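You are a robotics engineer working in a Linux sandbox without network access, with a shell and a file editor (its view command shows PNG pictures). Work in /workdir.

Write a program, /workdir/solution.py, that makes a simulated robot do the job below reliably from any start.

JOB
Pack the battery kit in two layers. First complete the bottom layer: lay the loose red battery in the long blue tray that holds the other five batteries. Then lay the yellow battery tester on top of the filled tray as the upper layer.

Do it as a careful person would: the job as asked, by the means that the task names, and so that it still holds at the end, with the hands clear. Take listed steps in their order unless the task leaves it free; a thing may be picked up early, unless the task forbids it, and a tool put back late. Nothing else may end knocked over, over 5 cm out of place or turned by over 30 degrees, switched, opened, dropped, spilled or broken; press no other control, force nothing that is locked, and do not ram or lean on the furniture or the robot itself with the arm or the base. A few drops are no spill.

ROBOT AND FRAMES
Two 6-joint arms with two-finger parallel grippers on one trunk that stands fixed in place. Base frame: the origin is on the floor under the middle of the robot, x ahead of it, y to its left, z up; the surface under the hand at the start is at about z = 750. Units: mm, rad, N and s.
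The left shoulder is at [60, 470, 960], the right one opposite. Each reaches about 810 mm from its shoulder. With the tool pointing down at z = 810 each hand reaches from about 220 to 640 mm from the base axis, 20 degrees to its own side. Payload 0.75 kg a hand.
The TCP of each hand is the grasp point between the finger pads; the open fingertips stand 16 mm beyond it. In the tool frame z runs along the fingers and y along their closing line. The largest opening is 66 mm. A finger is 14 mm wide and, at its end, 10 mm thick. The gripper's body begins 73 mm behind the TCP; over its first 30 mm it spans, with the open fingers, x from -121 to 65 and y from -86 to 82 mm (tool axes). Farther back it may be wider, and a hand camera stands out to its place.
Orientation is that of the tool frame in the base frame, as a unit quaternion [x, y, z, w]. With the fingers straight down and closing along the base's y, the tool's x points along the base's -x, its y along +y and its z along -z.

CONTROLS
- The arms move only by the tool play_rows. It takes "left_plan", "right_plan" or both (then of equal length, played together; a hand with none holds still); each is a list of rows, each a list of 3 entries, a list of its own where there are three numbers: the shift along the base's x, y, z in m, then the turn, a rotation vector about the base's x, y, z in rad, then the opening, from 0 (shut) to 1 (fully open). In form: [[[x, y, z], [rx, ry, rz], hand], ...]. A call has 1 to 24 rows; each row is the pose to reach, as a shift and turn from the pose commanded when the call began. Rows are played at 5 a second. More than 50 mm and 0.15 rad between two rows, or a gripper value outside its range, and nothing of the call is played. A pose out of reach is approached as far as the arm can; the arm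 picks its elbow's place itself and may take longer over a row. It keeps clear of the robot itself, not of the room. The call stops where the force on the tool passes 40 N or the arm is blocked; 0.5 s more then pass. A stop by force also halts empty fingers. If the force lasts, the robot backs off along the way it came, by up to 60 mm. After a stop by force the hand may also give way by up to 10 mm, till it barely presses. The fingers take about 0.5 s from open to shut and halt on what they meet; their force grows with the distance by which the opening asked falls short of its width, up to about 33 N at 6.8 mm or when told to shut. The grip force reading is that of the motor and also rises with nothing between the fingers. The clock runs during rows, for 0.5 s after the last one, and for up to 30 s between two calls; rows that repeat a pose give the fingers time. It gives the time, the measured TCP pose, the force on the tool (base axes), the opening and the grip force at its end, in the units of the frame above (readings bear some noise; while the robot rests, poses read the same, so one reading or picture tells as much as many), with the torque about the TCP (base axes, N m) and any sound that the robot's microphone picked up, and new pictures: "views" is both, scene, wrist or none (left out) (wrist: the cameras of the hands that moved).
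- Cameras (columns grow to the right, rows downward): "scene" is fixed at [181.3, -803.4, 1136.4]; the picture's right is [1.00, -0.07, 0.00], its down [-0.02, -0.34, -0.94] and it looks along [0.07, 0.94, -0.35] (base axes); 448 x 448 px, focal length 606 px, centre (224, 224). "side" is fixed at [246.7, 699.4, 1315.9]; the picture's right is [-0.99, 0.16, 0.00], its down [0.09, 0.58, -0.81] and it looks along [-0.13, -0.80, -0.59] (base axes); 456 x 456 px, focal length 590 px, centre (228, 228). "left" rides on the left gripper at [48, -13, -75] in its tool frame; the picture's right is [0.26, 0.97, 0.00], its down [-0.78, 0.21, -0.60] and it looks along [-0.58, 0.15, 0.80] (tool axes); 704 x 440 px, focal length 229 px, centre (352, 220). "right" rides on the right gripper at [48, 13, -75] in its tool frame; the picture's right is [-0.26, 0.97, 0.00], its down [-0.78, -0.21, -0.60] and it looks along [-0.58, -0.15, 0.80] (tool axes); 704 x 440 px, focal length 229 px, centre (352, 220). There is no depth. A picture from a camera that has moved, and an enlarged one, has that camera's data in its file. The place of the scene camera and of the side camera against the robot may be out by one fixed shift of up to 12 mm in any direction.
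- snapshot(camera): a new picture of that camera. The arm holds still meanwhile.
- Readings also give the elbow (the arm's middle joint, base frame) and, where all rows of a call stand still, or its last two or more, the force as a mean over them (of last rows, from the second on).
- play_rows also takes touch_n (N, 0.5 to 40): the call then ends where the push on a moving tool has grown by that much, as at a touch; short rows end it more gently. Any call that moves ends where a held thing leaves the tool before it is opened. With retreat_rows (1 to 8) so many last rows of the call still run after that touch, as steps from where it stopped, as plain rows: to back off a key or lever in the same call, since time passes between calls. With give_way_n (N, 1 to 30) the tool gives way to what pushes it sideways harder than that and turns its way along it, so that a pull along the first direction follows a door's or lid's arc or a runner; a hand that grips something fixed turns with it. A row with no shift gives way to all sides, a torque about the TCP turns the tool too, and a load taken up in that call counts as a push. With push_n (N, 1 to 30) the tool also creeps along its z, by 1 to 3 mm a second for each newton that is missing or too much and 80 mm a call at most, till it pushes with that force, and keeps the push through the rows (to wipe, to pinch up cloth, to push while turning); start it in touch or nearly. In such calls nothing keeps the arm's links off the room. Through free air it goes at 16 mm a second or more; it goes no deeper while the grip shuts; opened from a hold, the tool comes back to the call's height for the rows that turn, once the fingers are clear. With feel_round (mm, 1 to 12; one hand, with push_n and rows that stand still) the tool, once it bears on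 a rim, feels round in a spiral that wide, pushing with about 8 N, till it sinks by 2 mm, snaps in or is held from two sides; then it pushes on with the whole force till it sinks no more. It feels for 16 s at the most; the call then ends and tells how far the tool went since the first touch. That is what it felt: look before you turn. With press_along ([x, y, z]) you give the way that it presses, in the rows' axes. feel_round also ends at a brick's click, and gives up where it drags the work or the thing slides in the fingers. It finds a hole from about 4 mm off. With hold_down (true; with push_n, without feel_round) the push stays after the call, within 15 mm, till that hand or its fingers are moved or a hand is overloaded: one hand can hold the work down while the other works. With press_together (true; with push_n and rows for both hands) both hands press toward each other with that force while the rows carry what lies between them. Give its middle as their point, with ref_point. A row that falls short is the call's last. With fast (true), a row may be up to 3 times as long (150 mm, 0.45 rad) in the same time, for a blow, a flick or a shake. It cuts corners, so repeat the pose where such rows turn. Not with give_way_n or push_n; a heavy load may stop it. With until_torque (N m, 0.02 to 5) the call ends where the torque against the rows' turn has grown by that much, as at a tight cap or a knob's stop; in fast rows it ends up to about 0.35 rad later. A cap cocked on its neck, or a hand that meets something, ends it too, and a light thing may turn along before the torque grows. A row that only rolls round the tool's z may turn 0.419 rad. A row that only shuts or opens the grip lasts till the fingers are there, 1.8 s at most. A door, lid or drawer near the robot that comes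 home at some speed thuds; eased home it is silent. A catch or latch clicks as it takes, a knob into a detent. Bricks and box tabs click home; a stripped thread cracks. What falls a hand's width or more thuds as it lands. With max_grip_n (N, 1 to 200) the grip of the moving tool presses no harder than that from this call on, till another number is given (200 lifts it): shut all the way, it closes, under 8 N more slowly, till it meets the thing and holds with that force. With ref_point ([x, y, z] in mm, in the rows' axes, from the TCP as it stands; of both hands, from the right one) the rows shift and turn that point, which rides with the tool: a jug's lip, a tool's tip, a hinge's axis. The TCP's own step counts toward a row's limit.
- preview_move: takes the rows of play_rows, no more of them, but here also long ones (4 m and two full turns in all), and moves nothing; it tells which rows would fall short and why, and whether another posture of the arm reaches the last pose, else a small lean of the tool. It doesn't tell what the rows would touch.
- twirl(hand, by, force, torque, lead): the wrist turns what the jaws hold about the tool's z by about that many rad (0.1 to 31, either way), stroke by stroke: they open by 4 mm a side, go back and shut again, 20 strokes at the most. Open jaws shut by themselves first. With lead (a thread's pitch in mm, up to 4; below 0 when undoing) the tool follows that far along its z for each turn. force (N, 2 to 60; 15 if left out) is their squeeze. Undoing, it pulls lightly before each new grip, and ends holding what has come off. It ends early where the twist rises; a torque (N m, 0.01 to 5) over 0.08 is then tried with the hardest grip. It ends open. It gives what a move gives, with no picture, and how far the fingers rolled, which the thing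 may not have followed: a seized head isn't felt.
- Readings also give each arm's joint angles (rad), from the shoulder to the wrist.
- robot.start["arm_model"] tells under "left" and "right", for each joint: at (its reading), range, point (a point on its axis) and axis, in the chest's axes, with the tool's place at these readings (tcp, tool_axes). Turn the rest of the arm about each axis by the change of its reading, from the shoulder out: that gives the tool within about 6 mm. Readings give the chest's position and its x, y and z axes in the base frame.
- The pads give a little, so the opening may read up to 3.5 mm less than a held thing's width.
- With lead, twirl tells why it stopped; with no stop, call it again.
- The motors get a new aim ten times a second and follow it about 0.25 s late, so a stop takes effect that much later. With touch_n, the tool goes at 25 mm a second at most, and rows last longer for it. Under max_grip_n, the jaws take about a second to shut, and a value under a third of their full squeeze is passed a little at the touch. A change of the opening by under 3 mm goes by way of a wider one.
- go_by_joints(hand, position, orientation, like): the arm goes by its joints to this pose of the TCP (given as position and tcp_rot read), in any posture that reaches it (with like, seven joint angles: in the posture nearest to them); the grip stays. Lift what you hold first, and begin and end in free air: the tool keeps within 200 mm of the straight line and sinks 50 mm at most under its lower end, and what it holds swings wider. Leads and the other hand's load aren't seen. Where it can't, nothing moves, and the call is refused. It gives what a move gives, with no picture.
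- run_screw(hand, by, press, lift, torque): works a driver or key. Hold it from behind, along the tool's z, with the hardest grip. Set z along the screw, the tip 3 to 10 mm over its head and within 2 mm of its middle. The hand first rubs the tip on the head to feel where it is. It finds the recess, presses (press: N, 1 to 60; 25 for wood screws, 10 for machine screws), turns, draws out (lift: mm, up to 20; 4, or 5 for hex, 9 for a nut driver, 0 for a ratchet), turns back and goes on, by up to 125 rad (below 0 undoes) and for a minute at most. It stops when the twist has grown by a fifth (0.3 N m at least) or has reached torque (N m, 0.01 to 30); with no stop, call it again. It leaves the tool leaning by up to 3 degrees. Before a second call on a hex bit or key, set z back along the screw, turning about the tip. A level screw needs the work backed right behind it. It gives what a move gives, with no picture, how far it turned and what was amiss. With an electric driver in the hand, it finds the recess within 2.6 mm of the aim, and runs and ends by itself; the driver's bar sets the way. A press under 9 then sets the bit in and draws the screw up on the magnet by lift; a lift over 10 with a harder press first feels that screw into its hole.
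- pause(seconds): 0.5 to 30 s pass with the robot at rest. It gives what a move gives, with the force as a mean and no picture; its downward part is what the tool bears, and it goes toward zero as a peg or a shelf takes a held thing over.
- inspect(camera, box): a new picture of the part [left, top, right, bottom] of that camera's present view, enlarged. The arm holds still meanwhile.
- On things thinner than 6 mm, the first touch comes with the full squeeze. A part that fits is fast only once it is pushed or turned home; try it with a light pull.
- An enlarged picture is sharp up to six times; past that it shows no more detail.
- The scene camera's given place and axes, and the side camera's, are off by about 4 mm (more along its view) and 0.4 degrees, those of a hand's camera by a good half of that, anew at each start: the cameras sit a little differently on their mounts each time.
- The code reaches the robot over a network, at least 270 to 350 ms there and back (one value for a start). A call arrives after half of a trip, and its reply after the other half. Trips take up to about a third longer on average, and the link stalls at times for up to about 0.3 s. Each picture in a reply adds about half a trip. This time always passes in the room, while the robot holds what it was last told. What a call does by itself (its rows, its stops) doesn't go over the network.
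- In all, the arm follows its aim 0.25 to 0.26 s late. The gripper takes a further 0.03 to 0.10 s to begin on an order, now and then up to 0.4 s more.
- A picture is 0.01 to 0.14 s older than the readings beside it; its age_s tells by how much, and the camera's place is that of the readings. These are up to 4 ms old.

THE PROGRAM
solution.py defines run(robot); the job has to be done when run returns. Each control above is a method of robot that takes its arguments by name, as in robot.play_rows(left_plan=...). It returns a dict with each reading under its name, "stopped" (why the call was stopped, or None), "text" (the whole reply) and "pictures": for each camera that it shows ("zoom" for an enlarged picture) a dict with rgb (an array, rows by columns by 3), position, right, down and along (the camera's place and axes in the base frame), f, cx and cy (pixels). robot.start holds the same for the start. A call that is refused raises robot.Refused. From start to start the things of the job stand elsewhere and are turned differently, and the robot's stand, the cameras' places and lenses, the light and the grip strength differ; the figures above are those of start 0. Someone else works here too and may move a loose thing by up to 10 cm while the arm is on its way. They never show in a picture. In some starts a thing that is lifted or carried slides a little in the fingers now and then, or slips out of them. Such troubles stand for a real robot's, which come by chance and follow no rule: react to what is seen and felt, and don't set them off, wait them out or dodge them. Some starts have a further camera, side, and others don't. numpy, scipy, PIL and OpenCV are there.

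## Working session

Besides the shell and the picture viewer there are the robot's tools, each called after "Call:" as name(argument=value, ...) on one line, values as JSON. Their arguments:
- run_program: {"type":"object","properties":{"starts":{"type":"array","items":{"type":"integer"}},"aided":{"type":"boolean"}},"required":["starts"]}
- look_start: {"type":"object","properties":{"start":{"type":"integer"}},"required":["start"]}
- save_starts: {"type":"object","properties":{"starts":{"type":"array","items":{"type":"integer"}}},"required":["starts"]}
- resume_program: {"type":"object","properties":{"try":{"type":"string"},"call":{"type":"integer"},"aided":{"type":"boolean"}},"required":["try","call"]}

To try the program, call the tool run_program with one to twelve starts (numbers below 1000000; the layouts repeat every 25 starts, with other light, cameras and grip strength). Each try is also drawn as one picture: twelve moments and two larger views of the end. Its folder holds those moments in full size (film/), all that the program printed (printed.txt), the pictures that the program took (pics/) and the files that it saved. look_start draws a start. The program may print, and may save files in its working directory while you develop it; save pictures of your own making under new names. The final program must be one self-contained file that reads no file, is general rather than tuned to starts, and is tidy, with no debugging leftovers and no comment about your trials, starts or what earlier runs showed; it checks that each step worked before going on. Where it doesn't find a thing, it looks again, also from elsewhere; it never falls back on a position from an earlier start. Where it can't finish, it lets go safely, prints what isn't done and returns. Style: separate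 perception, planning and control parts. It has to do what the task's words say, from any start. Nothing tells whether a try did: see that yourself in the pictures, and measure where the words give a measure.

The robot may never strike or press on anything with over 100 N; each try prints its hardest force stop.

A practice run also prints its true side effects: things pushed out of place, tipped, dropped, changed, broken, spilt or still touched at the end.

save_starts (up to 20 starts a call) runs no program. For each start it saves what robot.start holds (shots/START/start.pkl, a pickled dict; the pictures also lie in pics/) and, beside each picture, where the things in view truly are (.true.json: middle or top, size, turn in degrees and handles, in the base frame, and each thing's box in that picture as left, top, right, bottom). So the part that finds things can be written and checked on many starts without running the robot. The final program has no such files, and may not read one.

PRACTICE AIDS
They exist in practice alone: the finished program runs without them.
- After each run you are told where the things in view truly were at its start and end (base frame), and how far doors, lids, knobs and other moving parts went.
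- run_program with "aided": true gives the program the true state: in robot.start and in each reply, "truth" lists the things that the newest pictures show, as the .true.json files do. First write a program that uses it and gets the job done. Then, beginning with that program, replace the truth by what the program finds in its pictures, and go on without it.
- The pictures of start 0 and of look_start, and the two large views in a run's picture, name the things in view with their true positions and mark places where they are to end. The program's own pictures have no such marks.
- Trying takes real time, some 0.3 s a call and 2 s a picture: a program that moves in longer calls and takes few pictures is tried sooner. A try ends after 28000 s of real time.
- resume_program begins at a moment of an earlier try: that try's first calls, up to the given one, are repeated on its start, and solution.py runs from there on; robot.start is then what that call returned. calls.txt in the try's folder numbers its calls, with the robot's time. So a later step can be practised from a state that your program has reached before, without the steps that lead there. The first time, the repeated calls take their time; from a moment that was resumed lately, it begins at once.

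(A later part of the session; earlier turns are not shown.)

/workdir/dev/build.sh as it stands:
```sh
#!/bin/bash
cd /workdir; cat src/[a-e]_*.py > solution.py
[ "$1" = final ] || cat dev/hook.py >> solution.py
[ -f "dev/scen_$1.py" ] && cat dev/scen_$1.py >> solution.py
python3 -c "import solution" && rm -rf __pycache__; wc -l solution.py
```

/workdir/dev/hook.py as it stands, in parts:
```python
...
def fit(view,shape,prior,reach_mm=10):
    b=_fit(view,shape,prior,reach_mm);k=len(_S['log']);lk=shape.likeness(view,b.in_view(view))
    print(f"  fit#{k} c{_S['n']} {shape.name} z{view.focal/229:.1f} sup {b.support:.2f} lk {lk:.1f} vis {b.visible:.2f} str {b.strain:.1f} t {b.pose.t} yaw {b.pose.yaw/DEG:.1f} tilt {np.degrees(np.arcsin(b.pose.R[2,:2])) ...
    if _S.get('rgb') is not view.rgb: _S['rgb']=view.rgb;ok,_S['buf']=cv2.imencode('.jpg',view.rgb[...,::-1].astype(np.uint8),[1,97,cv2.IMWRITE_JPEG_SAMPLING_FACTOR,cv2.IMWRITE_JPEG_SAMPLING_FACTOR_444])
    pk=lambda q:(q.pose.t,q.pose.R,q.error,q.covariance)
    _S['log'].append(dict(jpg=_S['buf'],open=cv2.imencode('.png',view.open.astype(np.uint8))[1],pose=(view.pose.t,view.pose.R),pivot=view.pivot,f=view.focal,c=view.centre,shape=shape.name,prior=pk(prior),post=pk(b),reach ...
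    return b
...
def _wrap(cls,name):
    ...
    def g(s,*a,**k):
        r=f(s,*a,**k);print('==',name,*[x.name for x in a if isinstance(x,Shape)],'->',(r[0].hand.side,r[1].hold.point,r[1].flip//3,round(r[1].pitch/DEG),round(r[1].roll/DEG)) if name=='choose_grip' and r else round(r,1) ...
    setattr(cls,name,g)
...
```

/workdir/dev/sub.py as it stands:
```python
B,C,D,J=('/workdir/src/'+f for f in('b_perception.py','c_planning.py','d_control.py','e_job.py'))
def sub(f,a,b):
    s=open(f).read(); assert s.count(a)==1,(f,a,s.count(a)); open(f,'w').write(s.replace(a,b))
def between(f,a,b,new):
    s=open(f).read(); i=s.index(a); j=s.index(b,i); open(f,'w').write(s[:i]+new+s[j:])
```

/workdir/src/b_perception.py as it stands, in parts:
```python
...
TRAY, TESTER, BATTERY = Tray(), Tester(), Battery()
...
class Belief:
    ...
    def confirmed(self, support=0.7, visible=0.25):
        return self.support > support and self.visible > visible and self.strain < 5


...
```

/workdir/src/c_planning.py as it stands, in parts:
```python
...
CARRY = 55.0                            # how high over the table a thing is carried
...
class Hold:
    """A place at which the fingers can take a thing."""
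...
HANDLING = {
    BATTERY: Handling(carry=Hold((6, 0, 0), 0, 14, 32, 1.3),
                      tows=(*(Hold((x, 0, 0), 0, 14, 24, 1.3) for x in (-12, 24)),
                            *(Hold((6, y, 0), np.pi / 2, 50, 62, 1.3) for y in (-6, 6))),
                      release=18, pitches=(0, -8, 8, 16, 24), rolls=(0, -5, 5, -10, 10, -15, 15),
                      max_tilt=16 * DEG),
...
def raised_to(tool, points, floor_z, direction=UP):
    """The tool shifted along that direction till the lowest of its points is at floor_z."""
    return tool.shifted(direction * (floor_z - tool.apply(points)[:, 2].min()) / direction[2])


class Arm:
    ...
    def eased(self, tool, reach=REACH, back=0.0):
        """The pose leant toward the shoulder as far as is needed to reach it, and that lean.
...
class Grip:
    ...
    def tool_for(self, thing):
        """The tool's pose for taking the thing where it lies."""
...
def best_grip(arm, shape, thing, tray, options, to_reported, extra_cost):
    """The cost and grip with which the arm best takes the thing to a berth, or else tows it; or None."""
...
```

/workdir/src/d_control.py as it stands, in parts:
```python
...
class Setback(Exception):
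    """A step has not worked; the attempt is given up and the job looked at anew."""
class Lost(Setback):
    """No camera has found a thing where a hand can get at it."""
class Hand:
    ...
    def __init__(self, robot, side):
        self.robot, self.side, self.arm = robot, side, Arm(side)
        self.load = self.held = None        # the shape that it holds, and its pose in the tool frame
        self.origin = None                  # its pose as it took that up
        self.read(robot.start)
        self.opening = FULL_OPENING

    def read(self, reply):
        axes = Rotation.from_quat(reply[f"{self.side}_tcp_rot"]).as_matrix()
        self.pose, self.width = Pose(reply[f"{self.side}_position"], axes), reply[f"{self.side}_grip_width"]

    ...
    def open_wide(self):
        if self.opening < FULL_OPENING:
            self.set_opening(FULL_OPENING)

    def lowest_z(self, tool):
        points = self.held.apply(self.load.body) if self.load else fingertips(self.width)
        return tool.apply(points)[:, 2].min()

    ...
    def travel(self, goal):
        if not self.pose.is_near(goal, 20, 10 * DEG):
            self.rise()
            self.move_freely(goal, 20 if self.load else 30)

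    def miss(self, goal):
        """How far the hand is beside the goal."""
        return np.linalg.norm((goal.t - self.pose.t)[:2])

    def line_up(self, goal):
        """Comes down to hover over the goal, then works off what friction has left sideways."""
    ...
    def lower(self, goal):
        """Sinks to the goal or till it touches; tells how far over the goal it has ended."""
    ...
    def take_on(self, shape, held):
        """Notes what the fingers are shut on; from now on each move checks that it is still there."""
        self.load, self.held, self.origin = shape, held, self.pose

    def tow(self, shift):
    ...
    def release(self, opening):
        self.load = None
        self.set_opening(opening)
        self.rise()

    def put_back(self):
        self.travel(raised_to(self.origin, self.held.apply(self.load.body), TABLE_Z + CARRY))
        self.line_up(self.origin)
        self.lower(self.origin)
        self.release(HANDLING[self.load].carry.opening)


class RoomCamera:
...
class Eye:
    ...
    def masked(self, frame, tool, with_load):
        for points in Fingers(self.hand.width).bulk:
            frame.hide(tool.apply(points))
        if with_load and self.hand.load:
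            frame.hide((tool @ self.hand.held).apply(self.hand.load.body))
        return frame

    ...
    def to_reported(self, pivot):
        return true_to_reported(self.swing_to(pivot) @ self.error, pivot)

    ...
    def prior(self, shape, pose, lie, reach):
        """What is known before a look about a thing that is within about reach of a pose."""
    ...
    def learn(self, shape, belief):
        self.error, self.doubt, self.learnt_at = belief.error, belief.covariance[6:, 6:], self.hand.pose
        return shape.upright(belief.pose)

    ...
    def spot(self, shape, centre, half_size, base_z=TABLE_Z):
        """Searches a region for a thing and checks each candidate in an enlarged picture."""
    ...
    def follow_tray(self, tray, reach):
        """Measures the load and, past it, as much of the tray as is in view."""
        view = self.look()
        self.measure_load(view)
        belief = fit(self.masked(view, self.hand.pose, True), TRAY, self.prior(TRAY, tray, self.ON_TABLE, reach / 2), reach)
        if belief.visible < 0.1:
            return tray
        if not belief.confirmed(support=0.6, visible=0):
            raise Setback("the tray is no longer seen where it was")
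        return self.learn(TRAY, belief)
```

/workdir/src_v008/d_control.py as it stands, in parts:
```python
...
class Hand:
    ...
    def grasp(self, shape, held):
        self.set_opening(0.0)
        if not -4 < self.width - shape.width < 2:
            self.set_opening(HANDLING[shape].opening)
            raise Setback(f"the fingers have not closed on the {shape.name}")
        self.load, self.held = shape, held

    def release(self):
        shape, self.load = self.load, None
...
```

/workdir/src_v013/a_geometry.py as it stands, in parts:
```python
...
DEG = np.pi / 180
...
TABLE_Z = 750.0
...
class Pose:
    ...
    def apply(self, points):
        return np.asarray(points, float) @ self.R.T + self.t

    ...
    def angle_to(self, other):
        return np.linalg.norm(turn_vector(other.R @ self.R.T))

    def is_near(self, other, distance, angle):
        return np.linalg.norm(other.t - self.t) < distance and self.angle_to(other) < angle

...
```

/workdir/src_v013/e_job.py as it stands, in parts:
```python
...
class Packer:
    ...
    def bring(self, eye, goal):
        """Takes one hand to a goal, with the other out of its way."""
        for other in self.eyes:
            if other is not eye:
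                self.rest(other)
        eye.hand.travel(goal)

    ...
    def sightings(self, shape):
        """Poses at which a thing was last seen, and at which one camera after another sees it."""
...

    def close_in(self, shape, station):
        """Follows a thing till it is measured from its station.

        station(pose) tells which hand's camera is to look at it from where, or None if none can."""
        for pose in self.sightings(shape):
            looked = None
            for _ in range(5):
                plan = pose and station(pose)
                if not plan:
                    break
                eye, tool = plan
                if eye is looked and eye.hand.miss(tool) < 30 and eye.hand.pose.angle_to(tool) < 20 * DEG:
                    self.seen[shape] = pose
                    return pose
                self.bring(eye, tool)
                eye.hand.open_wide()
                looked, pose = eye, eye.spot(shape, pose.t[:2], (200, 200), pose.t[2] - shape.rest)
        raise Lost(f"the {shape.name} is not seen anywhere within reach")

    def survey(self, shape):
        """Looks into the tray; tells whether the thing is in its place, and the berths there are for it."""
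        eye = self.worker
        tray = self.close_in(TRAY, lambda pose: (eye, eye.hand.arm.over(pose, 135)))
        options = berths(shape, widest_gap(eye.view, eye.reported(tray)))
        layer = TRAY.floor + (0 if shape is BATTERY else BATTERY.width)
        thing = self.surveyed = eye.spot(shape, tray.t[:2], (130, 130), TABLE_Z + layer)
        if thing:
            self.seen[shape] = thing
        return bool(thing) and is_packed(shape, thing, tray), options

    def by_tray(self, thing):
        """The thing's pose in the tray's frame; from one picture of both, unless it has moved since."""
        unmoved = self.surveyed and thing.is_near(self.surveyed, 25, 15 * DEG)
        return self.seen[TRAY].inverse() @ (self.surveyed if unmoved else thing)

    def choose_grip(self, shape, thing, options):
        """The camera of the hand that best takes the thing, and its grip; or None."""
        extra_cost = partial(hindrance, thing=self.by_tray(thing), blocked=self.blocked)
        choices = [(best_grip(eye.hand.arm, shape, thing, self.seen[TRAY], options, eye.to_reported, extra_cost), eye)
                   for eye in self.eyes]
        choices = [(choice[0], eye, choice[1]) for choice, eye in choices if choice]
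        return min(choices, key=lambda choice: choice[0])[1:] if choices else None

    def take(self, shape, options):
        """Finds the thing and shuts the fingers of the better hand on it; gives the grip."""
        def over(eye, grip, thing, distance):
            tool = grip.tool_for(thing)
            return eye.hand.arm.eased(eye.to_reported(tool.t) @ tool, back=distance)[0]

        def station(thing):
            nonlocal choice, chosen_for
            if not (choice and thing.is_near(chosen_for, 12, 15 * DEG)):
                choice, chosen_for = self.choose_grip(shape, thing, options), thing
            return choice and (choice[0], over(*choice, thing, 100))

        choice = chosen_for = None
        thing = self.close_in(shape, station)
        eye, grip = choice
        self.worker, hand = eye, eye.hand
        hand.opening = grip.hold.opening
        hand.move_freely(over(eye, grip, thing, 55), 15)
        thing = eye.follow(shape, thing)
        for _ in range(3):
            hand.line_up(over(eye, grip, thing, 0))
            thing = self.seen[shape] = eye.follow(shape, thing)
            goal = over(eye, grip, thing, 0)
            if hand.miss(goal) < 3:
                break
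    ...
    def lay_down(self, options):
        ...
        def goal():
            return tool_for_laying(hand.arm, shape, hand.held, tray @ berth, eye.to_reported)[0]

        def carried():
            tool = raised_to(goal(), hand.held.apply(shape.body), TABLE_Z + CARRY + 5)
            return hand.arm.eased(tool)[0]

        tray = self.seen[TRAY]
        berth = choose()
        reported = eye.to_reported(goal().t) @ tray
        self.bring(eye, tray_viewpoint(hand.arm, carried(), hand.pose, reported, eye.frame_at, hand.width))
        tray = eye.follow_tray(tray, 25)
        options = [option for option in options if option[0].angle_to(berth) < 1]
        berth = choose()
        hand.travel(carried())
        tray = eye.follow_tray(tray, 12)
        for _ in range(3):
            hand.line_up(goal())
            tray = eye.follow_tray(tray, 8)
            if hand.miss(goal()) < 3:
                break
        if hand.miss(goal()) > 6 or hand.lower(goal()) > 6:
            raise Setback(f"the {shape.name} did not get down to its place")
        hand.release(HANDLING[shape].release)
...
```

View /workdir/pics/b.png

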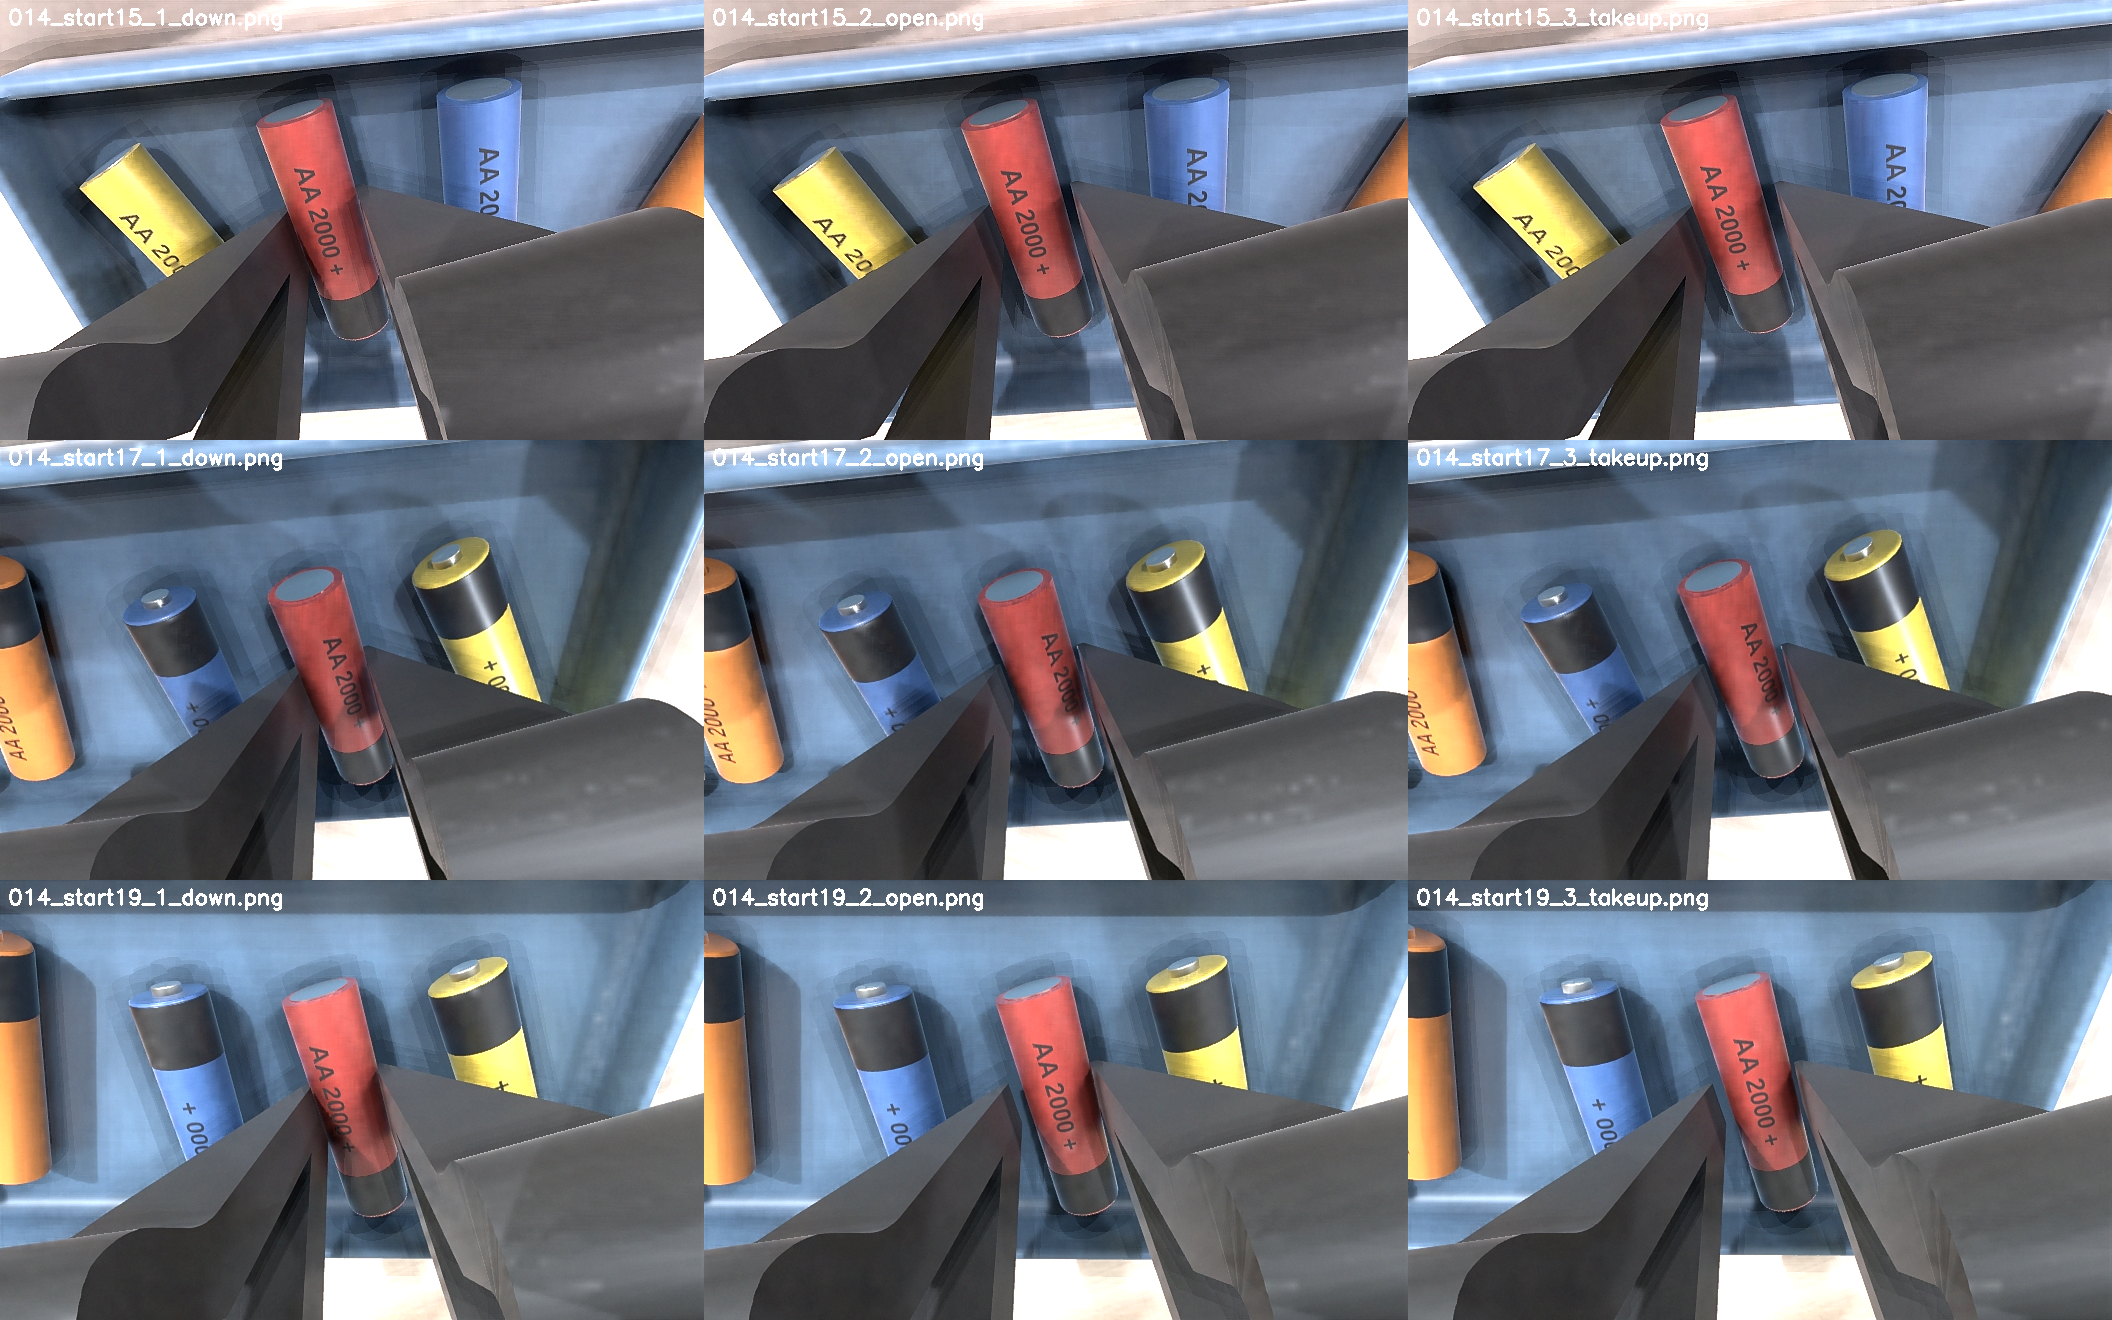

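```bash
cd /workdir/dev; cat > e4.py <<'E'
from sub import *
sub(C,'release=18,','release=17,')
sub(C,'carry=Hold((6, 0, 0), 0, 14, 32, 1.3)','carry=Hold((6, 0, 0), 0, 14, 32, 2.5)')
sub(D,'''        self.origin = None                  # its pose as it took that up
''','''        self.origin = self.origin_z = None  # its pose as it took that up, and the height that it lay at
''')
sub(D,'''        self.load, self.held, self.origin = shape, held, self.pose
''','''        self.load, self.held = shape, held
        self.origin, self.origin_z = self.pose, self.lowest_z(self.pose)
''')
between(D,'    def put_back(self)','        self.release(HANDLING','''    def put_back(self):
        over, down = (raised_to(self.origin, self.held.apply(self.load.body), z)
                      for z in (TABLE_Z + CARRY, self.origin_z))
        self.travel(over)
        self.line_up(down)
        self.lower(down)
''')
s=open(D).read();i=s.index('        belief = fit(self.masked(view, self.hand.pose, True)')
open(D,'w').write(s[:i]+'''        prior = self.prior(TRAY, tray, self.ON_TABLE, reach / 2)
        belief = fit(self.masked(view, self.hand.pose, True), TRAY, prior, reach)
        if belief.confirmed(support=0.6, visible=0.1):
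            return self.learn(TRAY, belief)
        if belief.visible > 0.2:
            raise Setback("the tray is no longer seen where it was")
        return tray
''')
between(J,'    def choose_grip','        hand.opening = grip','''    def choose_grip(self, shape, thing, options):
        """The worker's best grip, or None. If the other hand has a clearly better one, it takes over."""
        extra_cost = partial(hindrance, thing=self.by_tray(thing), blocked=self.blocked)
        choices = [(best_grip(eye.hand.arm, shape, thing, self.seen[TRAY], options, eye.to_reported, extra_cost), eye)
                   for eye in self.eyes]
        choices = [(choice[0] + (eye is not self.worker), choice[1], eye) for choice, eye in choices if choice]
        _, grip, eye = min(choices, key=lambda choice: choice[0], default=(0, None, self.worker))
        if eye is not self.worker:
            self.worker, self.seen[shape] = eye, thing
            raise Setback(f"the {eye.hand.side} hand is better placed for the {shape.name}")
        return grip

    def take(self, shape, options):
        """Finds the thing and shuts the worker's fingers on it; gives the grip."""
        eye, hand = self.worker, self.worker.hand

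        def over(thing, distance):
            tool = grip.tool_for(thing)
            return hand.arm.eased(eye.to_reported(tool.t) @ tool, back=distance)[0]

        def station(thing):
            nonlocal grip, chosen_for
            if not (grip and thing.is_near(chosen_for, 12, 15 * DEG)):
                grip, chosen_for = self.choose_grip(shape, thing, options), thing
            return grip and (eye, over(thing, 100))

        grip = chosen_for = None
        thing = self.close_in(shape, station)
''')
s=open(J).read().replace('over(eye, grip, thing,','over(thing,');open(J,'w').write(s)
sub(J,'''        tray = eye.follow_tray(tray, 25)
''','''        # The error in the hand's heading shifts what it sees from afar, so only a clear change counts.
        from_afar = eye.follow_tray(tray, 35)
        if not from_afar.is_near(tray, 8 + hand.miss(goal()) / 7, 5 * DEG):
            tray = from_afar
''')
sub(J,'tray = eye.follow_tray(tray, 12)','tray = eye.follow_tray(tray, 16)')
# close_in has only the worker's camera to place now
between(J,'    def close_in','    def survey','''    def close_in(self, shape, station):
        """Follows a thing till the worker has measured it from its station.

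        station(pose) tells from where the worker is to look at it, or None if it can't get there."""
        eye, hand = self.worker, self.worker.hand
        for pose in self.sightings(shape):
            for looks in range(5):
                tool = pose and station(pose)
                if not tool:
                    break
                if looks and hand.miss(tool) < 30 and hand.pose.angle_to(tool) < 20 * DEG:
                    self.seen[shape] = pose
                    return pose
                self.bring(eye, tool)
                hand.open_wide()
                pose = eye.spot(shape, pose.t[:2], (200, 200), pose.t[2] - shape.rest)
        raise Lost(f"the {shape.name} is not seen anywhere within reach")

''')
sub(J,'lambda pose: (eye, eye.hand.arm.over(pose, 135))','partial(eye.hand.arm.over, distance=135)')
sub(J,'return grip and (eye, over(thing, 100))','return grip and over(thing, 100)')
sub('/workdir/dev/hook.py',"(r[0].hand.side,r[1].hold.point,r[1].flip//3,round(r[1].pitch/DEG),round(r[1].roll/DEG))","(s.worker.hand.side,r.hold.point,r.flip//3,round(r.pitch/DEG),round(r.roll/DEG))")
E
python3 e4.py; sed -n 30,150p ../src/e_job.py; ./build.sh
```

```text
                if eye.calibrate():
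                    break

    def sightings(self, shape):
        """Poses at which a thing was last seen, and at which one camera after another sees it."""
        yield self.seen.get(shape)
        for count, lookouts in enumerate(zip(*(eye.hand.arm.lookouts() for eye in self.eyes))):
            for eye, lookout in zip(self.eyes, lookouts):
                self.bring(eye, lookout)
                yield eye.spot(shape, *WORK_AREA)
            if count == 0:
                for camera in self.room:
                    yield from camera.sightings(shape)

    def close_in(self, shape, station):
        """Follows a thing till the worker has measured it from its station.

        station(pose) tells from where the worker is to look at it, or None if it can't get there."""
        eye, hand = self.worker, self.worker.hand
        for pose in self.sightings(shape):
            for looks in range(5):
                tool = pose and station(pose)
                if not tool:
                    break
                if looks and hand.miss(tool) < 30 and hand.pose.angle_to(tool) < 20 * DEG:
                    self.seen[shape] = pose
                    return pose
                self.bring(eye, tool)
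                hand.open_wide()
                pose = eye.spot(shape, pose.t[:2], (200, 200), pose.t[2] - shape.rest)
        raise Lost(f"the {shape.name} is not seen anywhere within reach")

    def survey(self, shape):
        """Looks into the tray; tells whether the thing is in its place, and the berths there are for it."""
        eye = self.worker
        tray = self.close_in(TRAY, partial(eye.hand.arm.over, distance=135))
        options = berths(shape, widest_gap(eye.view, eye.reported(tray)))
        layer = TRAY.floor + (0 if shape is BATTERY else BATTERY.width)
        thing = self.surveyed = eye.spot(shape, tray.t[:2], (130, 130), TABLE_Z + layer)
        if thing:
            self.seen[shape] = thing
        return bool(thing) and is_packed(shape, thing, tray), options

    def by_tray(self, thing):
        """The thing's pose in the tray's frame; from one picture of both, unless it has moved since."""
        unmoved = self.surveyed and thing.is_near(self.surveyed, 25, 15 * DEG)
        return self.seen[TRAY].inverse() @ (self.surveyed if unmoved else thing)

    def choose_grip(self, shape, thing, options):
        """The worker's best grip, or None. If the other hand has a clearly better one, it takes over."""
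        extra_cost = partial(hindrance, thing=self.by_tray(thing), blocked=self.blocked)
        choices = [(best_grip(eye.hand.arm, shape, thing, self.seen[TRAY], options, eye.to_reported, extra_cost), eye)
                   for eye in self.eyes]
        choices = [(choice[0] + (eye is not self.worker), choice[1], eye) for choice, eye in choices if choice]
        _, grip, eye = min(choices, key=lambda choice: choice[0], default=(0, None, self.worker))
        if eye is not self.worker:
            self.worker, self.seen[shape] = eye, thing
            raise Setback(f"the {eye.hand.side} hand is better placed for the {shape.name}")
        return grip

    def take(self, shape, options):
        """Finds the thing and shuts the worker's fingers on it; gives the grip."""
        eye, hand = self.worker, self.worker.hand

        def over(thing, distance):
            tool = grip.tool_for(thing)
            return hand.arm.eased(eye.to_reported(tool.t) @ tool, back=distance)[0]

        def station(thing):
            nonlocal grip, chosen_for
            if not (grip and thing.is_near(chosen_for, 12, 15 * DEG)):
                grip, chosen_for = self.choose_grip(shape, thing, options), thing
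            return grip and over(thing, 100)

        grip = chosen_for = None
        thing = self.close_in(shape, station)
        hand.opening = grip.hold.opening
        hand.move_freely(over(thing, 55), 15)
        thing = eye.follow(shape, thing)
        for _ in range(3):
            hand.line_up(over(thing, 0))
            thing = self.seen[shape] = eye.follow(shape, thing)
            goal = over(thing, 0)
            if hand.miss(goal) < 3:
                break
        if hand.miss(goal) > 5 or hand.lower(goal) > 4 or not hand.shut_on(grip.hold):
            self.blocked.append(grip.hold)
            raise Setback(f"the fingers did not get round the {shape.name}")
        self.blocked.clear()
        return grip

    def lay_down(self, options):
        """Carries the worker's load to the best of the berths, with an eye on the tray and the load."""
        eye, hand, shape = self.worker, self.worker.hand, self.worker.hand.load

        def choose():
            choice = best_berth(hand.arm, shape, hand.held, tray, options, eye.to_reported, slack=8)
            if not choice:
                raise Setback(f"the {shape.name} can't be laid down as it is held")
            return choice[1]

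        def goal():
            return tool_for_laying(hand.arm, shape, hand.held, tray @ berth, eye.to_reported)[0]

        def carried():
            tool = raised_to(goal(), hand.held.apply(shape.body), TABLE_Z + CARRY + 5)
            return hand.arm.eased(tool)[0]

        tray = self.seen[TRAY]
        berth = choose()
        reported = eye.to_reported(goal().t) @ tray
        self.bring(eye, tray_viewpoint(hand.arm, carried(), hand.pose, reported, eye.frame_at, hand.width))
        # The error in the hand's heading shifts what it sees from afar, so only a clear change counts.
        from_afar = eye.follow_tray(tray, 35)
        if not from_afar.is_near(tray, 8 + hand.miss(goal()) / 7, 5 * DEG):
            tray = from_afar
        options = [option for option in options if option[0].angle_to(berth) < 1]
        berth = choose()
        hand.travel(carried())
        tray = eye.follow_tray(tray, 16)
        for _ in range(3):
1413 solution.py
```

```bash
cd /workdir && ls && wc -l src/*.py solution.py && cat dev/build.sh && cat src/e_job.py
```

```text
dev
pics
runs
shots
solution.py
src
src_v008
src_v013
start0
    80 src/a_geometry.py
   427 src/b_perception.py
   317 src/c_planning.py
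   306 src/d_control.py
   221 src/e_job.py
  1413 solution.py
  2764 total
#!/bin/bash
cd /workdir; cat src/[a-e]_*.py > solution.py
[ "$1" = final ] || cat dev/hook.py >> solution.py
[ -f "dev/scen_$1.py" ] && cat dev/scen_$1.py >> solution.py
python3 -c "import solution" && rm -rf __pycache__; wc -l solution.py

# ========================================================================================= the job

class Packer:
    ATTEMPTS = 15

    def __init__(self, robot):
        self.eyes = [Eye(Hand(robot, side)) for side in ("right", "left")]
        self.room = [RoomCamera(robot, name) for name in ("scene", "side") if name in robot.start["pictures"]]
        self.seen = {}                  # the pose at which each thing was last measured
        self.surveyed = None            # the pose at which the last look into the tray showed the thing
        self.blocked = []               # the holds at which the fingers have not got round the thing
        self.worker = None              # the camera of the hand that does the work

    def rest(self, eye):
        eye.hand.travel(eye.hand.arm.lookouts()[0])
        eye.hand.open_wide()

    def bring(self, eye, goal):
        """Takes one hand to a goal, with the other out of its way."""
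        for other in self.eyes:
            if other is not eye:
                self.rest(other)
        eye.hand.travel(goal)

    def prepare(self):
        for eye in self.eyes:
            for lookout in eye.hand.arm.lookouts():
                self.bring(eye, lookout)
                if eye.calibrate():
                    break

    def sightings(self, shape):
        """Poses at which a thing was last seen, and at which one camera after another sees it."""
        yield self.seen.get(shape)
        for count, lookouts in enumerate(zip(*(eye.hand.arm.lookouts() for eye in self.eyes))):
            for eye, lookout in zip(self.eyes, lookouts):
                self.bring(eye, lookout)
                yield eye.spot(shape, *WORK_AREA)
            if count == 0:
                for camera in self.room:
                    yield from camera.sightings(shape)

    def close_in(self, shape, station):
        """Follows a thing till the worker has measured it from its station.

        station(pose) tells from where the worker is to look at it, or None if it can't get there."""
        eye, hand = self.worker, self.worker.hand
        for pose in self.sightings(shape):
            for looks in range(5):
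                tool = pose and station(pose)
                if not tool:
                    break
                if looks and hand.miss(tool) < 30 and hand.pose.angle_to(tool) < 20 * DEG:
                    self.seen[shape] = pose
                    return pose
                self.bring(eye, tool)
                hand.open_wide()
                pose = eye.spot(shape, pose.t[:2], (200, 200), pose.t[2] - shape.rest)
        raise Lost(f"the {shape.name} is not seen anywhere within reach")

    def survey(self, shape):
        """Looks into the tray; tells whether the thing is in its place, and the berths there are for it."""
        eye = self.worker
        tray = self.close_in(TRAY, partial(eye.hand.arm.over, distance=135))
        options = berths(shape, widest_gap(eye.view, eye.reported(tray)))
        layer = TRAY.floor + (0 if shape is BATTERY else BATTERY.width)
        thing = self.surveyed = eye.spot(shape, tray.t[:2], (130, 130), TABLE_Z + layer)
        if thing:
            self.seen[shape] = thing
        return bool(thing) and is_packed(shape, thing, tray), options

    def by_tray(self, thing):
        """The thing's pose in the tray's frame; from one picture of both, unless it has moved since."""
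        unmoved = self.surveyed and thing.is_near(self.surveyed, 25, 15 * DEG)
        return self.seen[TRAY].inverse() @ (self.surveyed if unmoved else thing)

    def choose_grip(self, shape, thing, options):
        """The worker's best grip, or None. If the other hand has a clearly better one, it takes over."""
        extra_cost = partial(hindrance, thing=self.by_tray(thing), blocked=self.blocked)
        choices = [(best_grip(eye.hand.arm, shape, thing, self.seen[TRAY], options, eye.to_reported, extra_cost), eye)
                   for eye in self.eyes]
        choices = [(choice[0] + (eye is not self.worker), choice[1], eye) for choice, eye in choices if choice]
        _, grip, eye = min(choices, key=lambda choice: choice[0], default=(0, None, self.worker))
        if eye is not self.worker:
            self.worker, self.seen[shape] = eye, thing
            raise Setback(f"the {eye.hand.side} hand is better placed for the {shape.name}")
        return grip

    def take(self, shape, options):
        """Finds the thing and shuts the worker's fingers on it; gives the grip."""
        eye, hand = self.worker, self.worker.hand

        def over(thing, distance):
            tool = grip.tool_for(thing)
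            return hand.arm.eased(eye.to_reported(tool.t) @ tool, back=distance)[0]

        def station(thing):
            nonlocal grip, chosen_for
            if not (grip and thing.is_near(chosen_for, 12, 15 * DEG)):
                grip, chosen_for = self.choose_grip(shape, thing, options), thing
            return grip and over(thing, 100)

        grip = chosen_for = None
        thing = self.close_in(shape, station)
        hand.opening = grip.hold.opening
        hand.move_freely(over(thing, 55), 15)
        thing = eye.follow(shape, thing)
        for _ in range(3):
            hand.line_up(over(thing, 0))
            thing = self.seen[shape] = eye.follow(shape, thing)
            goal = over(thing, 0)
            if hand.miss(goal) < 3:
                break
        if hand.miss(goal) > 5 or hand.lower(goal) > 4 or not hand.shut_on(grip.hold):
            self.blocked.append(grip.hold)
            raise Setback(f"the fingers did not get round the {shape.name}")
        self.blocked.clear()
        return grip

    def lay_down(self, options):
        """Carries the worker's load to the best of the berths, with an eye on the tray and the load."""
        eye, hand, shape = self.worker, self.worker.hand, self.worker.hand.load

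        def choose():
            choice = best_berth(hand.arm, shape, hand.held, tray, options, eye.to_reported, slack=8)
            if not choice:
                raise Setback(f"the {shape.name} can't be laid down as it is held")
            return choice[1]

        def goal():
            return tool_for_laying(hand.arm, shape, hand.held, tray @ berth, eye.to_reported)[0]

        def carried():
            tool = raised_to(goal(), hand.held.apply(shape.body), TABLE_Z + CARRY + 5)
            return hand.arm.eased(tool)[0]

        tray = self.seen[TRAY]
        berth = choose()
        reported = eye.to_reported(goal().t) @ tray
        self.bring(eye, tray_viewpoint(hand.arm, carried(), hand.pose, reported, eye.frame_at, hand.width))
        # The error in the hand's heading shifts what it sees from afar, so only a clear change counts.
        from_afar = eye.follow_tray(tray, 35)
        if not from_afar.is_near(tray, 8 + hand.miss(goal()) / 7, 5 * DEG):
            tray = from_afar
        options = [option for option in options if option[0].angle_to(berth) < 1]
        berth = choose()
        hand.travel(carried())
        tray = eye.follow_tray(tray, 16)
        for _ in range(3):
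            hand.line_up(goal())
            tray = eye.follow_tray(tray, 8)
            if hand.miss(goal()) < 3:
                break
        if hand.miss(goal()) > 6 or hand.lower(goal()) > 6:
            raise Setback(f"the {shape.name} did not get down to its place")
        hand.release(HANDLING[shape].release)

    def attempt(self, shape, options):
        """Takes the thing to the tray or, if it lies too close to something to be carried, tows it clear."""
        grip = self.take(shape, options)
        eye, hand, thing = self.worker, self.worker.hand, self.seen[shape]
        held = hand.pose.inverse() @ eye.reported(thing)
        hand.take_on(shape, squared(shape, held) if grip.carries else held)
        if grip.carries:
            hand.rise()
            eye.check_load()
            self.lay_down(options)
        else:
            print(f"The {shape.name} is drawn clear first.")
            tray = self.seen[TRAY]
            hand.tow(way_clear(shape, tray @ self.by_tray(thing), tray))
            hand.release(grip.hold.opening)

    def let_go(self):
        """Sets down any load where it was taken from, and lifts the hands clear."""
        for hand in (eye.hand for eye in self.eyes):
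            for _ in range(3):
                try:
                    if hand.load:
                        hand.put_back()
                    hand.rise()
                    break
                except Setback as setback:
                    print(f"While letting go, {setback}.")

    def pack(self, shape, worker):
        """Works till the thing is seen in its place, and tells whether it is.

        The hands' readings are off in different ways, so the one that carries also surveys the tray."""
        self.worker, attempts_left = worker, self.ATTEMPTS
        while attempts_left >= 0:
            try:
                packed, options = self.survey(shape)
                if packed:
                    return True
                if attempts_left:
                    self.attempt(shape, options)
            except Setback as setback:
                print(f"Starting over: {setback}.")
                self.let_go()
                attempts_left -= 4 * isinstance(setback, Lost)
            attempts_left -= 1
        return False


def run(robot):
    packer = Packer(robot)
    right, left = packer.eyes
    to_do = [(BATTERY, right, "the red battery is not in the tray"),
             (TESTER, left, "the tester is not on top of the tray")]
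    try:
        packer.prepare()
        while to_do and packer.pack(*to_do[0][:2]):
            to_do.pop(0)
        for eye in packer.eyes:
            packer.rest(eye)
    except (Setback, robot.Refused) as trouble:
        print(f"Stopped: {trouble}")
        packer.let_go()
    print("Not done: " + "; ".join(text for _, _, text in to_do) + "." if to_do else "The kit is packed.")
```

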